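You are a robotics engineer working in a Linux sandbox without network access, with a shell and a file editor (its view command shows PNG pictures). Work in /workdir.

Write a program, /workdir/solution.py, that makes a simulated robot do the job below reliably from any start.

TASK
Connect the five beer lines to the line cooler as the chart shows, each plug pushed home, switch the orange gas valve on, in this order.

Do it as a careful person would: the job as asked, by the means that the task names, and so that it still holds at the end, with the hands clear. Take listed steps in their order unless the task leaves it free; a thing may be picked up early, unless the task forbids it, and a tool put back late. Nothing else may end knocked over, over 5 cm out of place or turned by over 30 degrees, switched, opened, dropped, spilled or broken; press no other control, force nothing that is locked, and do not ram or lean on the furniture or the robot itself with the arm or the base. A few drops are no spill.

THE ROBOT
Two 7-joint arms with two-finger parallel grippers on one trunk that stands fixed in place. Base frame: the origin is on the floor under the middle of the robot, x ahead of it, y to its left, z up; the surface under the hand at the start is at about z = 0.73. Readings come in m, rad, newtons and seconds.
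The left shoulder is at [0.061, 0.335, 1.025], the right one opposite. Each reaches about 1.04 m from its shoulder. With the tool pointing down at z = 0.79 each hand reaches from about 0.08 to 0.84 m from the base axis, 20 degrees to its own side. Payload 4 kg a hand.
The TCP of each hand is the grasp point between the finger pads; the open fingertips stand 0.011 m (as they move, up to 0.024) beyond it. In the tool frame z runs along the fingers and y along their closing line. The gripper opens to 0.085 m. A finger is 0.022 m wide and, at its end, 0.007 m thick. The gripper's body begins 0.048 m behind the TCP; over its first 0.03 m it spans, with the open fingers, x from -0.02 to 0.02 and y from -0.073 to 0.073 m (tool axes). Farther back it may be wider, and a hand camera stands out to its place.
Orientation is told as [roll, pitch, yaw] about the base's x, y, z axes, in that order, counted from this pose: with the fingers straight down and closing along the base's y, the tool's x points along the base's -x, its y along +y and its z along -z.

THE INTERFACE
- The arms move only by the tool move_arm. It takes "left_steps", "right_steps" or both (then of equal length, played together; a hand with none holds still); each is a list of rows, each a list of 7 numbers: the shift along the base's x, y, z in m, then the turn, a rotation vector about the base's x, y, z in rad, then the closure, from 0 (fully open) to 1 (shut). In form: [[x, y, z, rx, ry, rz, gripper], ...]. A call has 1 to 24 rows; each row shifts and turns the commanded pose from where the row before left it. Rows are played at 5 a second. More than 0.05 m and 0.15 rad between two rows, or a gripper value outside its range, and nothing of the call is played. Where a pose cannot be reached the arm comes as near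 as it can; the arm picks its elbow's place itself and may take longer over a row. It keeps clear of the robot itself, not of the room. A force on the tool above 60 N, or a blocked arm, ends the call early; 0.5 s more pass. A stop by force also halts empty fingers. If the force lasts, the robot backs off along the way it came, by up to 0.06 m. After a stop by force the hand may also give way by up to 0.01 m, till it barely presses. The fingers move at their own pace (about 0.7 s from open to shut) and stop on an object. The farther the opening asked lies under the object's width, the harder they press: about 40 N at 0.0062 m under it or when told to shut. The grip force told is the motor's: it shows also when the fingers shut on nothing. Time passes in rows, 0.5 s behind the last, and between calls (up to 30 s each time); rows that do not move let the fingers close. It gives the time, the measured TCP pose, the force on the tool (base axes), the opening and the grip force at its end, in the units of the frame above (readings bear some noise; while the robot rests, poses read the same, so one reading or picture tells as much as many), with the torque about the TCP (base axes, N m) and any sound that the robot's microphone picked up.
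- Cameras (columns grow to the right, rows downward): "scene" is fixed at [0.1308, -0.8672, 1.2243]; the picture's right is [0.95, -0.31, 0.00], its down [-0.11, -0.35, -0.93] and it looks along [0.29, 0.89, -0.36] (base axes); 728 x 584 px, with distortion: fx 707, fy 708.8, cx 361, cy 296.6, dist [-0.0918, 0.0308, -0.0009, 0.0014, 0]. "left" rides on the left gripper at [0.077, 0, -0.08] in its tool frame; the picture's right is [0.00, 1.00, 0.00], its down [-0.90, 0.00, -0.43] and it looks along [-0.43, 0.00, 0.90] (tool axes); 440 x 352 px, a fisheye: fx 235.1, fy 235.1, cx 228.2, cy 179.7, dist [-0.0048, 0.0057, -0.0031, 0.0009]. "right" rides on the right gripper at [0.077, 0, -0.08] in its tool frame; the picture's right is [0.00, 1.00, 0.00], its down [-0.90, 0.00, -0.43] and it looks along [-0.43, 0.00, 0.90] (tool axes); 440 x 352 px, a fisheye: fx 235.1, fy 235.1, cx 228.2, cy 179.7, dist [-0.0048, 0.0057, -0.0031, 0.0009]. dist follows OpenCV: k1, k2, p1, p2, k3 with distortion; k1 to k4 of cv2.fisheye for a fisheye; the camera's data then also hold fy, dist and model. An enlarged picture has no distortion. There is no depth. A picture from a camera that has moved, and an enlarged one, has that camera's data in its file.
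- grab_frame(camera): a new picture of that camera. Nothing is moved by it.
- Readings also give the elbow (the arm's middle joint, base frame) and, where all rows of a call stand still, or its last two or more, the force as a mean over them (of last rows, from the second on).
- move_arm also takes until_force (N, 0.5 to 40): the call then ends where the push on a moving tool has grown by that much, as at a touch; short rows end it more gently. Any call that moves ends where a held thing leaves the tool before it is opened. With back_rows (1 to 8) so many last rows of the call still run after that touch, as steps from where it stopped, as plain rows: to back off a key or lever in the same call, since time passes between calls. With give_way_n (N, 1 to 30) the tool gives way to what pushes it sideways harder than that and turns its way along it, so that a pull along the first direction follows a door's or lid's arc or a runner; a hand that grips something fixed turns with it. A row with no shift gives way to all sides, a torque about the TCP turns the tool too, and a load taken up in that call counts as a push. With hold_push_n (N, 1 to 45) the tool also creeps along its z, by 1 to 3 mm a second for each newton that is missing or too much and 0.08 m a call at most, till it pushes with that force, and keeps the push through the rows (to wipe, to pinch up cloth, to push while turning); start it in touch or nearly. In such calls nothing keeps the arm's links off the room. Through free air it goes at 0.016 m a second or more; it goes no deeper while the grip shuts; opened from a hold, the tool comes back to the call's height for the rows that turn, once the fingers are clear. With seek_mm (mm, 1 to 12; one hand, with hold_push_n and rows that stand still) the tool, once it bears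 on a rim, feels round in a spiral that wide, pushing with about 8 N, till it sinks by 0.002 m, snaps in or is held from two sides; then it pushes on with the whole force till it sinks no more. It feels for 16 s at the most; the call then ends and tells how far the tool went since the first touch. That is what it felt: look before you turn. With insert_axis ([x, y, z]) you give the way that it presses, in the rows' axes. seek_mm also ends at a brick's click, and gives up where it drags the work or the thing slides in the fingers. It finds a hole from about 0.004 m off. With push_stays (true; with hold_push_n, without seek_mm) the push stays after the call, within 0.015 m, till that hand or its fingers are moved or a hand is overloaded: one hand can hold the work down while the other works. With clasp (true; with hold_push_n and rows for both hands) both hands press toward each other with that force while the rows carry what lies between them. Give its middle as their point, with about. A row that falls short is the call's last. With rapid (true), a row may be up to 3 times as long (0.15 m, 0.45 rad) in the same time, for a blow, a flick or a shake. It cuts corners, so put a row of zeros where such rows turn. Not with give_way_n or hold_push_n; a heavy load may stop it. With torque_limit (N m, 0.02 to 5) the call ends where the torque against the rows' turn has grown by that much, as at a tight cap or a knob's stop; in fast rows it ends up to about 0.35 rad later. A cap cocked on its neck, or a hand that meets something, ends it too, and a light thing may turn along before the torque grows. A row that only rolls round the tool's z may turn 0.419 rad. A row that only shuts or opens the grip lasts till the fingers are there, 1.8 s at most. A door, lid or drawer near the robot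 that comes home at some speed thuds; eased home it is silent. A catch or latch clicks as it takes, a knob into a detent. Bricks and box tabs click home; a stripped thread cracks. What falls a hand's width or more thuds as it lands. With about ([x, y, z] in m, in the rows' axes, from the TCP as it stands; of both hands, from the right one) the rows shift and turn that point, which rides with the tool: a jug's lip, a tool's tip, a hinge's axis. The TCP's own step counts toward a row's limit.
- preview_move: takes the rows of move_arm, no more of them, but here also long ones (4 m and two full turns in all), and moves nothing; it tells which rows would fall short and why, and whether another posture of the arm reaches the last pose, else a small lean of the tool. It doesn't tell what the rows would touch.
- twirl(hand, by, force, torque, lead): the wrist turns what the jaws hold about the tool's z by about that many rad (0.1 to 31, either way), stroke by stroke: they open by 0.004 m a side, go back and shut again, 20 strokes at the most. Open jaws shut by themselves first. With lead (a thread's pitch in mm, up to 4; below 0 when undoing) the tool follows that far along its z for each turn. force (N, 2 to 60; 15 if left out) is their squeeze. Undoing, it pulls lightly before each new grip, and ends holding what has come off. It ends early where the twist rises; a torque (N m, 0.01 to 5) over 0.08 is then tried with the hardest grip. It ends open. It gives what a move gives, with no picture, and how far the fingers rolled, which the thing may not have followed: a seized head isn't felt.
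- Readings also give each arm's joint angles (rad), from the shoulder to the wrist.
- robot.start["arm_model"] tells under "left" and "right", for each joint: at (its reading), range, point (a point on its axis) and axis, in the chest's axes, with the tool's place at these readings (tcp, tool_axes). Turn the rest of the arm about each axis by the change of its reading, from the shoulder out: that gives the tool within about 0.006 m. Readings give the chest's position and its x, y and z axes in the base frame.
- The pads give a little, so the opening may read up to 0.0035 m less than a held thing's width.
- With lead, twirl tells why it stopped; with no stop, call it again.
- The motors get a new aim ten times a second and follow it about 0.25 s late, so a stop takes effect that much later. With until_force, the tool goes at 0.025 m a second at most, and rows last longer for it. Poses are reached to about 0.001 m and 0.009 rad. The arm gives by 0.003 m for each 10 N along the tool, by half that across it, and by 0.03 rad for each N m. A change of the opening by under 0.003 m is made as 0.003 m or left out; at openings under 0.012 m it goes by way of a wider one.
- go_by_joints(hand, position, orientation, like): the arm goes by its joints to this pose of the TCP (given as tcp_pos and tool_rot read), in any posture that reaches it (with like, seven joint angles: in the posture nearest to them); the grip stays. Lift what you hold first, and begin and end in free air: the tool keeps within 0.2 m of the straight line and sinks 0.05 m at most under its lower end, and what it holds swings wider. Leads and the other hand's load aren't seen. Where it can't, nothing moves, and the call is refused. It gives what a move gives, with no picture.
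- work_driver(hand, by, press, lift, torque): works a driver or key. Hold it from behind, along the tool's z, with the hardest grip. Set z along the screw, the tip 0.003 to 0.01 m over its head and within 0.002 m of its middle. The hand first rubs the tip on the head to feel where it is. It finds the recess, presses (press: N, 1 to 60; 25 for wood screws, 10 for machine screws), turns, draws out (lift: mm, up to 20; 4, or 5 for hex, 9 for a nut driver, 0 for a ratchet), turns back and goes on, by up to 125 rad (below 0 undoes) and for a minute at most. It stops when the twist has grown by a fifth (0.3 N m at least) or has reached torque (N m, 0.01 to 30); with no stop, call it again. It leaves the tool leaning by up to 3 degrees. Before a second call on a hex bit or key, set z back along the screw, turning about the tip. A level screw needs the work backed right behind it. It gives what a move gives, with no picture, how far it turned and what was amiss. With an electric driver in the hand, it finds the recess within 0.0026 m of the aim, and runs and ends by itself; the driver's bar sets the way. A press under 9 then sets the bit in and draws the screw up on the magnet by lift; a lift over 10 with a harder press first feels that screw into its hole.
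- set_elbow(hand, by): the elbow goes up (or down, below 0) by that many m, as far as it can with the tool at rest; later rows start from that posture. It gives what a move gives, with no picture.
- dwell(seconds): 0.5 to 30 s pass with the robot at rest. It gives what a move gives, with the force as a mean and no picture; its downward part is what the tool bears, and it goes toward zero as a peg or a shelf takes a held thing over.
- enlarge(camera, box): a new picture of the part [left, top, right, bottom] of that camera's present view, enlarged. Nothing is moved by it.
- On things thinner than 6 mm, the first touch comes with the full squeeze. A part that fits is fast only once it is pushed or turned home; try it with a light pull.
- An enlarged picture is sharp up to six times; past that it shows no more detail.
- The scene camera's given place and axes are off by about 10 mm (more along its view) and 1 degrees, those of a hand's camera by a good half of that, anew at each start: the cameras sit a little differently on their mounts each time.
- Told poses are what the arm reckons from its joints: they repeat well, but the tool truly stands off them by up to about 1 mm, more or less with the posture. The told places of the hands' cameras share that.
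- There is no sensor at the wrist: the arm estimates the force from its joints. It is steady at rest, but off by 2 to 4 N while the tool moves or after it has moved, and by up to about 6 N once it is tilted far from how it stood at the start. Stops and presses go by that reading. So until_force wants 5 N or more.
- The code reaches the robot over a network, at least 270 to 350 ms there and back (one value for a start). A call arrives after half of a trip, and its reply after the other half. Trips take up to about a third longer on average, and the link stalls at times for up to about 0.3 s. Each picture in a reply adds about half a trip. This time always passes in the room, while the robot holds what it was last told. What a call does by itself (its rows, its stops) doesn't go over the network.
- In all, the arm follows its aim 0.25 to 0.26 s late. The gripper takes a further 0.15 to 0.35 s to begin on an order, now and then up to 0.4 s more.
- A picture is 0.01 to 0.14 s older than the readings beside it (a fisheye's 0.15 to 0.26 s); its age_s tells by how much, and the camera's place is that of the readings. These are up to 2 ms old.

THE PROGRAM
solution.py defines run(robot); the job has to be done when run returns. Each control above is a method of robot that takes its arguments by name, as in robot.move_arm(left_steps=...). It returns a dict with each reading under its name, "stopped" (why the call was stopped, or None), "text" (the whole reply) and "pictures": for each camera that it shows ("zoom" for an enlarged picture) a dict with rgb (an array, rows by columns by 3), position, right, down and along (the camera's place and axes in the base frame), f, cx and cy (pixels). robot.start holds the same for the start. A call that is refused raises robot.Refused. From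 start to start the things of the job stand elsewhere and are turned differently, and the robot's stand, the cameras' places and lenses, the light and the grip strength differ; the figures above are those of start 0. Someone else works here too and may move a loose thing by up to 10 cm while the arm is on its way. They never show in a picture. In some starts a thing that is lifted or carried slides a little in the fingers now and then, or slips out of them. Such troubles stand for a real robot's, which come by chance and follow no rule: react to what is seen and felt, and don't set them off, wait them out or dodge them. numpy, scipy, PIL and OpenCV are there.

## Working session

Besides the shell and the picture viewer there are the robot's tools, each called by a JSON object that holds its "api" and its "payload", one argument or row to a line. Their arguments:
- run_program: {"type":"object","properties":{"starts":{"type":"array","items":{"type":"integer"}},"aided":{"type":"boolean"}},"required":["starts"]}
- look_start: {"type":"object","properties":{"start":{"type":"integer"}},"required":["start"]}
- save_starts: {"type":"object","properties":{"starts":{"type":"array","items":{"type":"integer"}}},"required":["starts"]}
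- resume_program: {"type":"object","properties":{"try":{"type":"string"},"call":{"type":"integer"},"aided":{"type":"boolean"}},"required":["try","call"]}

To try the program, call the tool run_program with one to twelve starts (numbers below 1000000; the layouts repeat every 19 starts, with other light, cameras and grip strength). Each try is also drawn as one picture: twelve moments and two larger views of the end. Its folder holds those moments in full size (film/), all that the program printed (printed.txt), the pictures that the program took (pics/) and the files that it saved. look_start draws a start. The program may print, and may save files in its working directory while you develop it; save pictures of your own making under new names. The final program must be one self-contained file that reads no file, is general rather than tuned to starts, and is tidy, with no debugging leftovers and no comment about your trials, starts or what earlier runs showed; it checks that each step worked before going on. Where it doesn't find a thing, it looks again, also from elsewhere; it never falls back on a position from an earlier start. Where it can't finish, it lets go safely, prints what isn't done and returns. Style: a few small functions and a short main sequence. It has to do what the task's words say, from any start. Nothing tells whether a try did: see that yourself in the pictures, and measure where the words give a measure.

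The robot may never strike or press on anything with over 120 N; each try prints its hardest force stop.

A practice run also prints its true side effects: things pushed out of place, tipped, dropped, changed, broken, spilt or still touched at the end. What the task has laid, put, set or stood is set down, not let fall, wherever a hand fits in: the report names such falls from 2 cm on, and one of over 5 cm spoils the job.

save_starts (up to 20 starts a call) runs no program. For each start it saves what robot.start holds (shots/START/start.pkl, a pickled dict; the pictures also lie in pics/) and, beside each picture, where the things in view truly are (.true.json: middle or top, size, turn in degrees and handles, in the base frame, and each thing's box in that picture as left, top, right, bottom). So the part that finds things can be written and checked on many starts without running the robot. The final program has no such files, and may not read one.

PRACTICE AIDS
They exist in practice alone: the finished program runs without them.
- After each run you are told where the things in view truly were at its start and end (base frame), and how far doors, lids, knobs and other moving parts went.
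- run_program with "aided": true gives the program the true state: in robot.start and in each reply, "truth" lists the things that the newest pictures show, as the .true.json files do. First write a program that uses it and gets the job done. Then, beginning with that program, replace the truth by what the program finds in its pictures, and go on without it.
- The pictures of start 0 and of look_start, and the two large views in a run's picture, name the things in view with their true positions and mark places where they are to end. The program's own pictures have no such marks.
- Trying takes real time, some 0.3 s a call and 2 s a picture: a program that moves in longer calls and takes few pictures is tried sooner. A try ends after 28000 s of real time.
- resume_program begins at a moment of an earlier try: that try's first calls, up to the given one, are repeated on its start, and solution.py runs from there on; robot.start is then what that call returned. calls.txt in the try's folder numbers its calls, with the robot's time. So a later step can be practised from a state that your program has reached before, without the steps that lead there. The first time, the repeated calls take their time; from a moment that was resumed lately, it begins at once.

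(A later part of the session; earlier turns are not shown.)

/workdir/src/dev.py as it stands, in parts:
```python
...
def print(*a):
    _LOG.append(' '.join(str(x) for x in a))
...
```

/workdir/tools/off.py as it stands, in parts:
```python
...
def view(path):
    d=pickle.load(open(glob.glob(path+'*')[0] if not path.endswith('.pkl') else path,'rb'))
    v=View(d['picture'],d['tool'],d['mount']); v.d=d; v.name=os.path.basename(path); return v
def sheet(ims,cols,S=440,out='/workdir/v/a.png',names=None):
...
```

```bash
cd /workdir; grep -E '^   m(6[6-9]|7[0-9]|8[0-9]) ' runs/014_start0/log.txt | cut -c1-420 | sed -n '5,24p'; echo; grep -E '^   m(9[0-9]|100) ' runs/014_start7/log.txt | cut -c1-220;  echo; grep -E '^   m(25[0-9]|26[0-2]) ' runs/014_start11/log.txt | cut -c1-420; tail -5 runs/014_start0/calls.txt | cut -c1-300
```

```text
   m73 167.8 enter l n1 [ 0.5313 -0.0916  0.7886] [ 3.14  0.   -0.68] e [-0.2 -0.1 -0.3] F [-0.4  0.6  0.9] 0.0148 sw -0.17   
   m74 169.8 enter l n6 [ 0.5394 -0.091   0.7887] [ 3.15  0.   -0.68] e [-2.1  0.4 -0.2] F [-4.5  4.7  3. ] 0.0148 sw -0.16   
   m75 171.0 push_home l n1 [ 0.5433 -0.0909  0.7888] [ 3.14 -0.   -0.67] e [-2.2 -0.9 -1.3] F [-3.5  4.2  0.1] 0.0148 sw -0.15   
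   m76 172.1 push_home l n1 [ 0.5445 -0.0907  0.7888] [ 3.14  0.   -0.67] e [-5.  -1.9 -1.1] F [-7.6  3.9  1.4] 0.0148 sw -0.15   
   m77 173.1 push_home l n1 [ 0.5456 -0.0908  0.7892] [ 3.14  0.   -0.67] e [-7.9 -3.1 -1.2] F [-12.7   4.6   3.5] 0.0148 sw -0.14   
   m78 174.2 push_home l n1 [ 0.5465 -0.0906  0.7893] [ 3.14  0.   -0.66] e [-11.   -4.3  -2.6] F [-16.1   4.6   1.6] 0.0148 sw -0.13   
   m79 175.3 push_home l n1 [ 0.5508 -0.0906  0.7893] [ 3.13  0.   -0.66] e [-10.7  -5.7  -3.1] F [-15.4  -0.4  -1.2] 0.0148 sw -0.13   heard: snap
   m80 176.7 push_home l n2 [ 0.5508 -0.0906  0.7892] [ 3.13  0.   -0.66] e [ 0.   0.  -0.1] F [-1.7  2.  -0.1] 0.0148 sw -0.15   
   m81 178.6 let_go l n3 [ 0.5508 -0.0907  0.7893] [ 3.13  0.   -0.66] e [ 0.  -0.1  0. ] F [-1.2  1.8  0.2] 0.0244 sw -0.15   
   m82 180.3 let_go l n4 [ 0.5202 -0.0902  0.829 ] [ 3.13  0.   -0.66] e [ 0.1 -0.1  0.2] F [0.7 1.9 0.7] 0.0244 sw -0.1   
   m84 186.2 take_plug l n31 [0.4482 0.0456 0.9271] [ 1.55  0.   -0.32] e [  67.7 -129.8  -97.6] F [-0.1  0.4  0.9] 0.0244 sw 2.3   left hand out of reach, approached as far as the arm can: row 1 (row 1: joint 6, 7 at its end (1 is at the shoulder); short by 0.012 m and 0.122 rad)
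   m85 187.5 look_down l n7 [0.448  0.0453 0.9282] [ 1.55  0.   -0.32] e [-57.8  16.6 -18.8] F [-0.8  0.9  0.3] 0.0244 sw 2.3   left hand out of reach, approached as far as the arm can: row 2 (row 2: joint 6, 7 at its end (1 is at the shoulder); short by 0.021 m and 0.105 rad)
   m87 190.9 close_in l n10 [0.4484 0.0393 0.9212] [ 1.54  0.   -0.28] e [-14.5 105.   94.1] F [-0.5  4.   2. ] 0.0244 sw 2.26 [ 0.   1.6 -2.3  1.7 -1.6 -2.1  3.1]  left hand out of reach, approached as far as the arm can: row 2 (row 2: joint 6, 7 at its end (1 is at the shoulder); short by 0.017 m and 0.07 rad)
   m88 192.3 take_plug l n18 [0.4475 0.0395 0.9223] [ 1.54  0.   -0.28] e [  67.  -135.9 -102.4] F [0.2 3.1 0.5] 0.0244 sw 2.26   left hand out of reach, approached as far as the arm can: row 2 (row 2: joint 6, 7 at its end (1 is at the shoulder); short by 0.012 m and 0.105 rad)
   m89 193.6 look_down l n7 [0.4475 0.0395 0.9222] [ 1.54  0.   -0.28] e [-58.2  11.2 -24.8] F [0.2 3.1 0.6] 0.0244 sw 2.26   left hand out of reach, approached as far as the arm can: row 2 (row 2: joint 6, 7 at its end (1 is at the shoulder); short by 0.021 m and 0.087 rad)

   m90 199.4 push_home l n1 [ 0.4455 -0.0397  0.7885] [ 3.14 -0.   -0.68] e [-3.9 -0.2 -0.3] F [-6.8  1.9 -0.8] 0.0148 sw 0.16   
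   m91 200.4 push_home l n1 [ 0.4487 -0.0396  0.7886] [ 3.14  0.   -0.68] e [-4.7 -0.7 -0.6] F [-7.9  1.9 -1.3] 0.0148 sw 0.15   
   m92 201.5 push_home l n1 [ 0.4506 -0.0393  0.7884] [ 3.14  0.   -0.68] e [-6.8 -1.1 -1. ] F [-11.    2.1   0.4] 0.0148 sw 0.15   heard: snap
   m93 202.7 push_home l n2 [ 0.4506 -0.0394  0.7884] [ 3.14  0.   -0.68] e [ 0.  -0.1  0. ] F [ 0.1  0.8 -1.1] 0.0148 sw 0.15   
   m94 204.7 let_go l n3 [ 0.4506 -0.0394  0.7884] [ 3.14  0.   -0.68] e [ 0.  -0.1  0. ] F [ 0.8  0.7 -0.7] 0.0403 sw 0.15   
   m95 206.4 let_go l n4 [ 0.419  -0.0391  0.8268] [ 3.14  0.   -0.68] e [-0.1  0.1 -0.4] F [2.8 0.  0.2] 0.0403 sw 0.17   
   m97 215.1 take_plug l n31 [0.379  0.1739 1.0238] [ 0. -0. -0.] e [ 0.  -1.4 -1. ] F [ 2.1  0.7 -0.8] 0.0235 sw -0.02   
   m98 220.4 rearrange l n0 [0.3788 0.1736 1.0234] [ 0.    0.   -0.01] e [-0.2 -0.3 -0.4] F [ 0.7  0.7 -0.9] 0.0235 sw 0.72 [-0.5  0.5 -1.5  1.7  0.6  1.4  2.1]  
   m99 224.2 look_down l n15 [0.4085 0.0022 0.9477] [ 1.3  -0.   -0.15] e [ 0.4 -0.3  0.6] F [1.  2.3 0.6] 0.0235 sw 0.54   

   m251 575.3 carry l n24 [ 0.4605 -0.1092  0.7886] [ 3.14  0.   -0.68] e [-0.1  0.8  0.2] F [-4.8  1.2  0.7] 0.0147 sw 0.61 [ 0.7  1.  -0.7  1.7 -1.5 -1.1  0.8]  
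   m253 577.6 enter l n1 [ 0.4824 -0.1098  0.7877] [ 3.14 -0.   -0.68] e [-0.1  0.  -0.2] F [-3.6  1.5  1. ] 0.0147 sw 0.6   
   m254 579.7 enter l n6 [ 0.4867 -0.1098  0.788 ] [ 3.15 -0.   -0.69] e [-5.8  0.   0.1] F [-3.   0.1  1. ] 0.0147 sw 0.6  stopped in row 6 (left hand): the force on the tool changed by as much as was asked; the c 
   m255 598.0 enter l n2 [ 0.5011 -0.1092  0.788 ] [ 3.14  0.06 -0.67] e [14.4  0.6  0. ] F [-2.3  1.2  0.3] 0.0147 sw 0.57  stopped in row 2 (left hand): it sank and bears again, or is held from two sides; the comm the left tool went since the first touch: [0.0059, 0.0015, -0.0006]|heard: snap
   m256 599.2 push_home l n2 [ 0.5011 -0.1091  0.7879] [ 3.14  0.06 -0.67] e [ 0.   0.1 -0.1] F [-1.8  1.2  0. ] 0.0147 sw 0.57   
   m257 601.2 let_go l n3 [ 0.5007 -0.1094  0.7878] [ 3.14  0.06 -0.67] e [-0.4 -0.2 -0.2] F [-2.2  0.9  0. ] 0.0405 sw 0.57   
   m258 602.9 let_go l n4 [ 0.4694 -0.107   0.8269] [ 3.14  0.06 -0.67] e [-0.6 -0.2 -0.2] F [-3.   0.6 -0.1] 0.0405 sw 0.56   
   m260 609.3 take_plug l n31 [0.419  0.0461 0.9331] [ 1.46  0.03 -0.3 ] e [  40.1 -129.2  -91.7] F [0.  0.4 0.8] 0.0243 sw 2.27   left hand out of reach, approached as far as the arm can: row 1 (row 1: joint 6, 7 at its end (1 is at the shoulder); short by 0.012 m and 0.122 rad)
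   m261 611.0 look_down l n13 [0.3944 0.1381 0.9374] [ 1.42  0.02 -0.27] e [  55.1 -242.3   -9.4] F [-1.2  0.8 -0.3] 0.0243 sw 2.24   left hand out of reach, approached as far as the arm can: row 4 (row 4: joint 6, 7 at its end (1 is at the shoulder); short by 0.019 m and 0.017 rad)
164 324.2 s move_arm
165 326.1 s move_arm
166 328.6 s move_arm
167 330.7 s move_arm
168 332.6 s move_arm
```

```bash
cd /workdir; grep -E '^   m(29[4-9]|30[0-4]|36[0-9]|37[0-2]) ' runs/014_start18/log.txt | cut -c1-330 ; grep -A2 -E 'PIC v(074|077|078)' runs/014_start18/log.txt | grep -E 'MISFIT|SLID'; for s in 5 11 18; do grep -B2 'measure_held -> None' runs/014_start$s/log.txt | grep MISFIT | tr '\n' ' ' | sed 's/np.float64//g'; echo; done; python3 - <<'E'
import sys; sys.path.insert(0,'tools')
from off import *
L=[(5,36),(11,39),(11,51),(18,49),(18,74),(18,77),(18,78),(18,105),(18,108),(18,111),(11,35),(11,36)]
fs=[glob.glob(f'runs/014_start{s}/v{n:03d}_*')[0] for s,n in L]
sheet([view(f).rgb[::-1,::-1]*1.3 for f in fs],4,360,names=[str(l) for l in L])
E
```

```text
   m294 700.4 seize l n5 [0.3342 0.2703 0.8099] [1.23 0.   0.33] e [0.  0.3 0. ] F [-1.3 -2.4  1.5] 0.0195 sw -0.43   
   m295 704.4 seize l n16 [0.3406 0.2873 0.7563] [1.23 0.   0.33] e [ 0.1 -0.1  0.9] F [-2.6 -2.   6.1] 0.0192 sw -0.36   
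   m296 706.7 seize l n3 [0.3408 0.2871 0.7564] [1.22 0.   0.33] e [ 0.3 -0.3  1. ] F [-2.1 -1.4  4.5] 0.0147 sw -0.36   
   m299 739.7 carry l n33 [ 0.411  -0.3178  0.7878] [-0.   -0.1   0.35] e [-0.1 -0.1 -0.1] F [-3.4  0.8  0.8] 0.0147 sw -0.49 [-1.8 -1.2 -2.6  0.9 -0.2  0.9  2.1]  
   m301 743.1 lay_down l n2 [ 0.3614 -0.3176  0.7881] [-0.   -0.1   0.35] e [0.4 0.4 0.3] F [-0.6  0.6 -0.3] 0.0147 sw -0.5   
   m302 745.5 lay_down l n1 [ 0.3646 -0.3196  0.7656] [-0.   -0.11  0.36] e [ 3.6 -1.6  9.7] F [-1.4  0.5  2.5] 0.0147 sw -0.48  stopped in row 1 (left hand): the force on the tool changed by as much as was asked; the c 
   m303 747.5 let_go l n3 [ 0.3638 -0.3194  0.7652] [-0.   -0.11  0.36] e [-0.8  0.2 -0.4] F [-1.8 -0.1  1. ] 0.0403 sw -0.48   
   m304 749.1 let_go l n4 [ 0.3461 -0.314   0.8118] [-0.   -0.11  0.36] e [-1.   0.4 -0.3] F [-2.   0.5  0.1] 0.0403 sw -0.48   
   m360 880.5 seize l n6 [ 0.3498 -0.2503  0.8014] [ 1.26  0.   -0.63] e [-0.5  0.9 -0. ] F [-1.   0.5  1.3] 0.0237 sw -0.44   
   m361 884.8 seize l n17 [ 0.3405 -0.2838  0.7558] [ 1.27 -0.   -0.63] e [ 0.5 -0.2  0.7] F [-0.5  1.   2.5] 0.024 sw -0.48   
   m362 886.6 seize l n1 [ 0.3472 -0.2608  0.7563] [ 1.27 -0.   -0.63] e [-0.  -0.1  0. ] F [ 0.2 -1.8 -0.4] 0.0237 sw -0.48   
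   m363 888.4 seize l n3 [ 0.3471 -0.261   0.7564] [ 1.27 -0.   -0.63] e [-0.1 -0.3  0.1] F [ 0.2 -1.6 -0.2] 0.0147 sw -0.48   
   m365 895.1 carry l n24 [ 0.3351 -0.2691  0.8023] [ 3.1  -0.01 -0.68] e [-76.2  50.5  15.4] F [-2.2 -1.2  0.8] 0.0147 sw -0.25 [-1.6 -1.  -2.9  1.3 -2.5 -0.8  1.4]  left hand out of reach, approached as far as the arm can: row 19 (row 19: the arm would meet the other arm; short by 0.0 m and 0.052 rad)
   m366 896.2 lay_down l n2 [ 0.3347 -0.2687  0.8029] [ 3.09 -0.01 -0.68] e [49.6  0.6  0.6] F [-1.8 -0.9  0.6] 0.0147 sw -0.25   left hand out of reach, approached as far as the arm can: row 1 (row 1: the arm would meet the other arm; short by 0.025 m and 0.0 rad)
   m367 898.9 lay_down l n2 [ 0.3349 -0.2685  0.7556] [ 3.09 -0.01 -0.68] e [ 0.2  0.2 -0.3] F [-2.4 -2.3  1.1] 0.0147 sw -0.27   
   m368 900.8 let_go l n3 [ 0.3349 -0.2685  0.7558] [ 3.09 -0.01 -0.68] e [ 0.2  0.2 -0.1] F [-2.4 -2.2  1. ] 0.0406 sw -0.27   
   m369 901.8 let_go l n4 [ 0.3259 -0.2681  0.7661] [ 3.09 -0.01 -0.68] e [ 22.7  -0.6 -28.7] F [-2.8 -3.1 -0.4] 0.0403 sw -0.27   left hand out of reach, approached as far as the arm can: row 1 (row 1: the arm would meet the other arm; short by 0.011 m and 0.0 rad)
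   m371 905.2 take_plug l n31 [ 0.3315 -0.2267  0.8067] [ 2.81 -0.03 -0.74] e [ -50.6 -401.3 -218.1] F [-2.5 -2.5 -1.5] 0.0237 sw -0.24   left hand out of reach, approached as far as the arm can: row 3 (row 3: the arm would meet the robot's body; short by 0.008 m and 0.052 rad)
   m372 908.0 look_down l n10 [ 0.2985 -0.2259  0.9339] [ 2.44 -0.03 -0.22] e [  1.1   0.2 -11.9] F [-0.9  0.4  0.2] 0.0237 sw -0.09   left hand out of reach, approached as far as the arm can: row 7 (row 7: joint 3, 5 at its end (1 is at the shoulder); short by 0.012 m and 0.07 rad)
MISFIT [np.float64(0.161), np.float64(0.16), np.float64(0.165)]
SLID [-0.8  0.6 -0. ] err [-0.3 -0.1 -0.1] tilt 90
MISFIT [np.float64(0.076), np.float64(0.075), np.float64(0.083)]
SLID [-0.6  0.4  0.1] err [-0.9  0.2 -1. ] tilt 90
MISFIT [np.float64(0.193), np.float64(0.157), np.float64(0.065)]
SLID [-10.6  -0.4   2.7] err [-10.9  -0.7   2.7] tilt 125
MISFIT [(0.191), (0.189), (0.193)] MISFIT [(0.178), (0.174), (0.176)] 
MISFIT [(0.285), (0.131), (0.287)] MISFIT [(0.181), (0.187), (0.188)] MISFIT [(0.229), (0.102), (0.233)] MISFIT [(0.19), (0.193), (0.19)] MISFIT [(0.206), (0.212), (0.21)] MISFIT [(0.189), (0.193), (0.193)] MISFIT [(0.2), (0.199), (0.199)] 
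MISFIT [(0.199), (0.225), (0.192)] MISFIT [(0.161), (0.16), (0.165)] MISFIT [(0.193), (0.157), (0.065)] MISFIT [(0.06), (0.064), (0.059)] 
```

View /workdir/v/a.png

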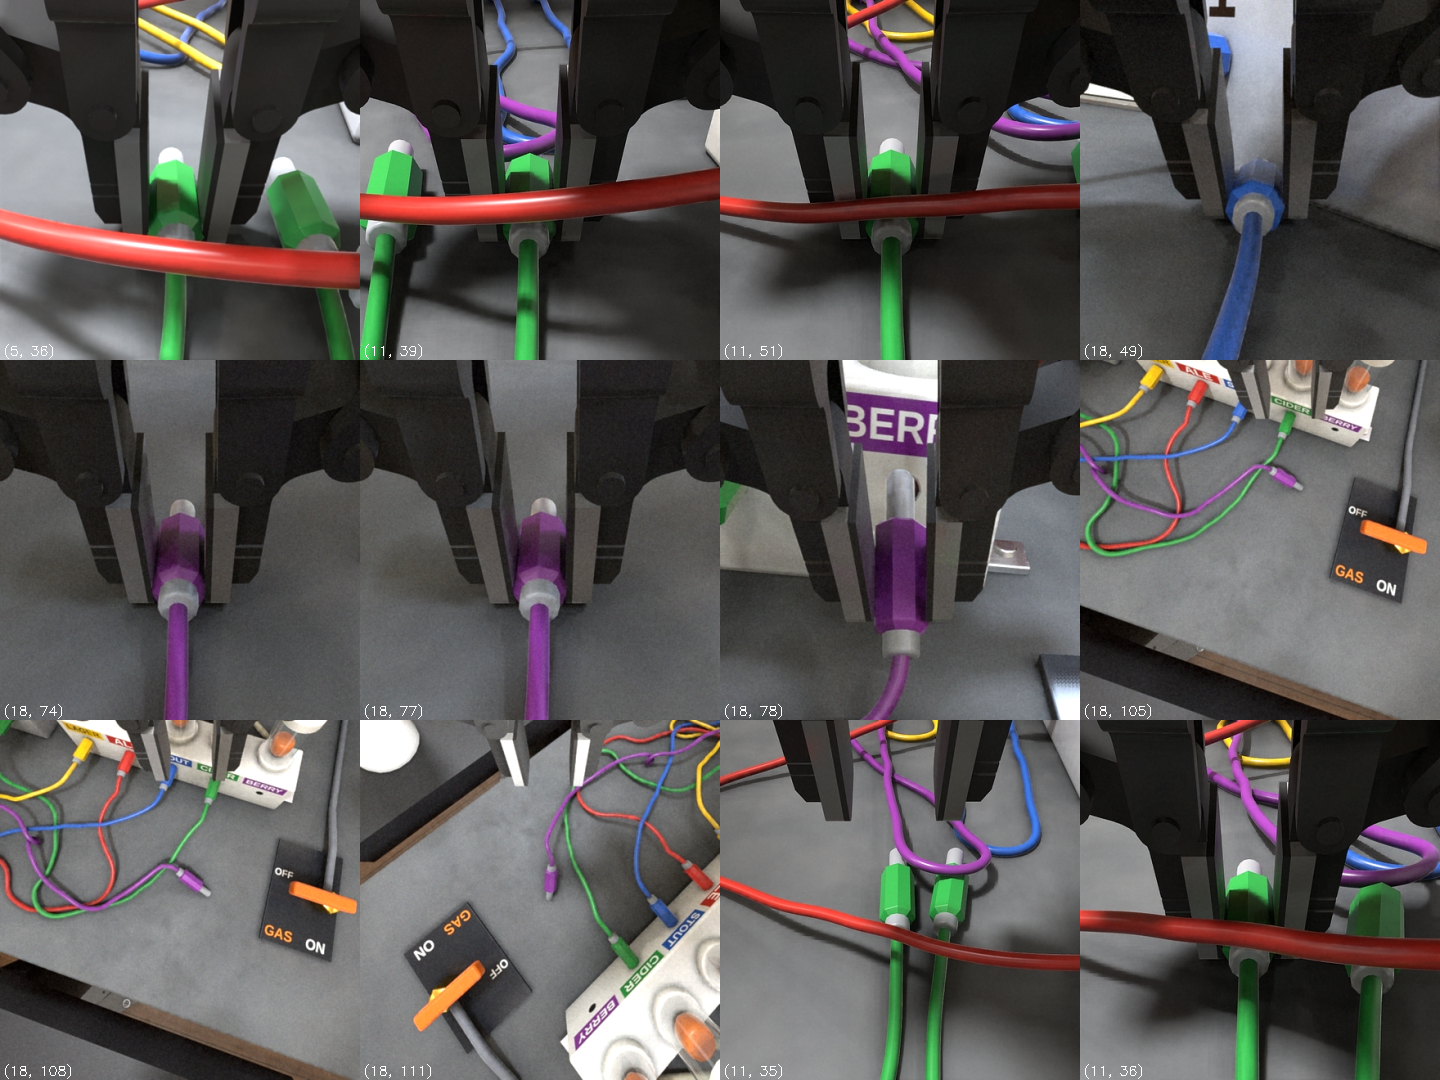

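```bash
cd /workdir; grep -E '^   m(13[3-9]|14[0-7]|17[0-9]|18[0-3]) ' runs/014_start7/log.txt | cut -c1-200 ; python3 - <<'E'
import sys; sys.path.insert(0,'tools')
from off import *
L=[(7,40),(7,41),(7,42),(7,43),(7,44),(7,56),(7,57),(7,59),(7,60),(7,61),(7,62),(7,63)]
fs=[glob.glob(f'runs/014_start{s}/v{n:03d}_*')[0] for s,n in L]
sheet([view(f).rgb[::-1,::-1]*1.3 for f in fs],4,360,names=[str(l) for l in L])
for f in fs: print(f[-20:],[(t['centre'],t.get('tilt')) for t in view(f).d['truth'] if t['name']=='green plug'])
E
```

```text
   m133 304.1 close_in l n21 [ 0.397  -0.0026  0.8276] [-0.56  0.01  0.35] e [-0.5 -0.7  0.4] F [1.8 0.4 0. ] 0.0235 sw 0.57 [ 0.2  0.7 -0.9  2.1  1.4  0.7  1.6]  
   m135 306.7 seize l n5 [0.3929 0.0007 0.8113] [-0.56 -0.    0.34] e [-0.  -0.1  0.3] F [ 1.2 -1.   0.2] 0.0235 sw 0.56   
   m136 311.0 seize l n17 [ 0.4086 -0.0086  0.7563] [-0.57 -0.    0.34] e [-0.6  0.7 -0.4] F [0.8 2.  0.7] 0.0235 sw 0.57   
   m137 312.3 seize l n1 [ 0.4195 -0.0149  0.7567] [-0.57 -0.    0.34] e [ 0.2  0.8 -0.5] F [0.1 1.2 0.6] 0.0235 sw 0.58   
   m138 314.1 seize l n3 [ 0.4195 -0.0151  0.7569] [-0.57 -0.    0.34] e [ 0.2  0.6 -0.3] F [0.2 0.6 1.2] 0.0151 sw 0.58   
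   m140 327.2 carry l n15 [ 0.4116 -0.1586  0.7882] [-0.   -0.    0.35] e [ 0.8  1.  -1.1] F [ 1.8  1.8 -0.2] 0.0148 sw 0.63 [ 0.7  1.  -0.7  1.5  1.2  1.   1.3]  
   m142 330.9 lay_down l n2 [ 0.3609 -0.1587  0.7881] [-0.01 -0.    0.35] e [-0.7 -0.1 -0.1] F [1.7 0.7 0. ] 0.0148 sw 0.61   
   m143 333.0 lay_down l n1 [ 0.3597 -0.1593  0.7614] [-0.01 -0.    0.35] e [-1.9 -0.7  4.2] F [-1.6  2.9  5.8] 0.0148 sw 0.6   
   m144 335.4 let_go l n3 [ 0.3599 -0.159   0.7612] [-0.01 -0.    0.35] e [-1.7 -0.4  4. ] F [ 1.6  1.3 -1.5] 0.0395 sw 0.6   
   m145 337.1 let_go l n4 [ 0.344  -0.1587  0.8046] [-0.01 -0.    0.35] e [-0.6 -0.3  0.3] F [ 2.8  0.1 -1.4] 0.0395 sw 0.6   
   m146 345.9 look_down l n16 [0.4444 0.0409 0.9468] [ 1.3   0.   -0.15] e [-0.5 -0.1 -0.3] F [ 1.9  0.  -1. ] 0.0235 sw 0.54   
   m170 419.9 close_in l n10 [0.3938 0.0681 0.8269] [0.27 0.   0.35] e [-0.5  0.5 -0.3] F [1.8 1.  0.2] 0.0235 sw 0.48 [ 0.4  0.7 -0.8  2.1  1.2  0.9  0.9]  
   m172 423.7 seize l n6 [0.4351 0.0789 0.8108] [ 0.27 -0.    0.35] e [0.3 0.  0. ] F [ 3.2  1.3 -0.1] 0.0235 sw 0.47   
   m173 427.7 seize l n16 [0.4546 0.0839 0.7567] [0.27 0.   0.35] e [ 0.8 -0.2 -0.1] F [ 3.9  0.5 -0.4] 0.0235 sw 0.47   
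   m174 430.0 seize l n1 [0.4193 0.0743 0.7568] [0.27 0.   0.35] e [ 0.2 -0.2 -0.5] F [2.1 1.6 0. ] 0.0235 sw 0.48   
   m175 432.0 seize l n3 [0.4196 0.0746 0.7569] [0.27 0.   0.35] e [ 0.5  0.1 -0.4] F [2.2 1.5 0. ] 0.0143 sw 0.48   
   m177 448.7 carry l n15 [ 0.4123 -0.1593  0.7895] [0.   0.   0.35] e [0.8 0.3 0.1] F [ 2.2 -1.2  0.3] 0.0143 sw 0.65 [ 0.7  1.  -0.8  1.4  1.2  1.1  1.3]  
   m179 452.3 lay_down l n2 [ 0.3622 -0.1595  0.7897] [0.   0.   0.35] e [-0.1 -0.2  0.2] F [ 3.7  1.7 -0.5] 0.0143 sw 0.63   
   m180 454.4 lay_down l n1 [ 0.3619 -0.1592  0.7567] [0.   0.   0.35] e [-0.4  0.1 -0.5] F [ 3.4  0.3 -0.7] 0.0143 sw 0.62   
   m181 456.2 let_go l n3 [ 0.3622 -0.1595  0.7571] [0.   0.   0.35] e [-0.1 -0.2 -0.1] F [ 2.8  1.  -0.5] 0.04 sw 0.62   
   m182 457.8 let_go l n4 [ 0.3447 -0.1603  0.8041] [0.   0.   0.35] e [-0.4 -0.8 -0.1] F [ 2.2  0.7 -1.1] 0.04 sw 0.64   
   m183 461.7 look_down l n15 [0.4908 0.097  0.9471] [ 0.3  -0.   -0.16] e [ 0.8  0.9 -0. ] F [ 2.9  2.4 -0.1] 0.0241 sw 0.79   heard: thud
7/v040_find_plug.pkl [([0.467, 0.14, 0.77], 89), ([0.431, -0.024, 0.738], 90)]
t7/v041_close_in.pkl [([0.467, 0.14, 0.77], 89), ([0.431, -0.024, 0.738], 90)]
7/v042_take_plug.pkl [([0.467, 0.14, 0.77], 89), ([0.442, -0.031, 0.737], 90)]
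rt7/v043_plug_in.pkl [([0.467, 0.14, 0.77], 89), ([0.434, -0.159, 0.757], 48)]
7/v044_find_plug.pkl [([0.467, 0.14, 0.77], 90), ([0.461, 0.012, 0.893], 47)]
7/v056_find_plug.pkl [([0.467, 0.14, 0.77], 90), ([0.43, 0.077, 0.745], 63)]
t7/v057_close_in.pkl [([0.467, 0.14, 0.77], 90), ([0.43, 0.077, 0.745], 63)]
t7/v059_close_in.pkl [([0.467, 0.14, 0.77], 90), ([0.43, 0.077, 0.745], 63)]
7/v060_take_plug.pkl [([0.467, 0.14, 0.77], 90), ([0.432, 0.078, 0.745], 63)]
rt7/v061_plug_in.pkl [([0.467, 0.14, 0.77], 90), ([0.425, -0.159, 0.777], 64)]
7/v062_find_plug.pkl [([0.467, 0.14, 0.77], 90), ([0.463, -0.108, 0.738], 90)]
/v063_pull_clear.pkl [([0.467, 0.14, 0.77], 90), ([0.463, -0.108, 0.738], 90)]
```

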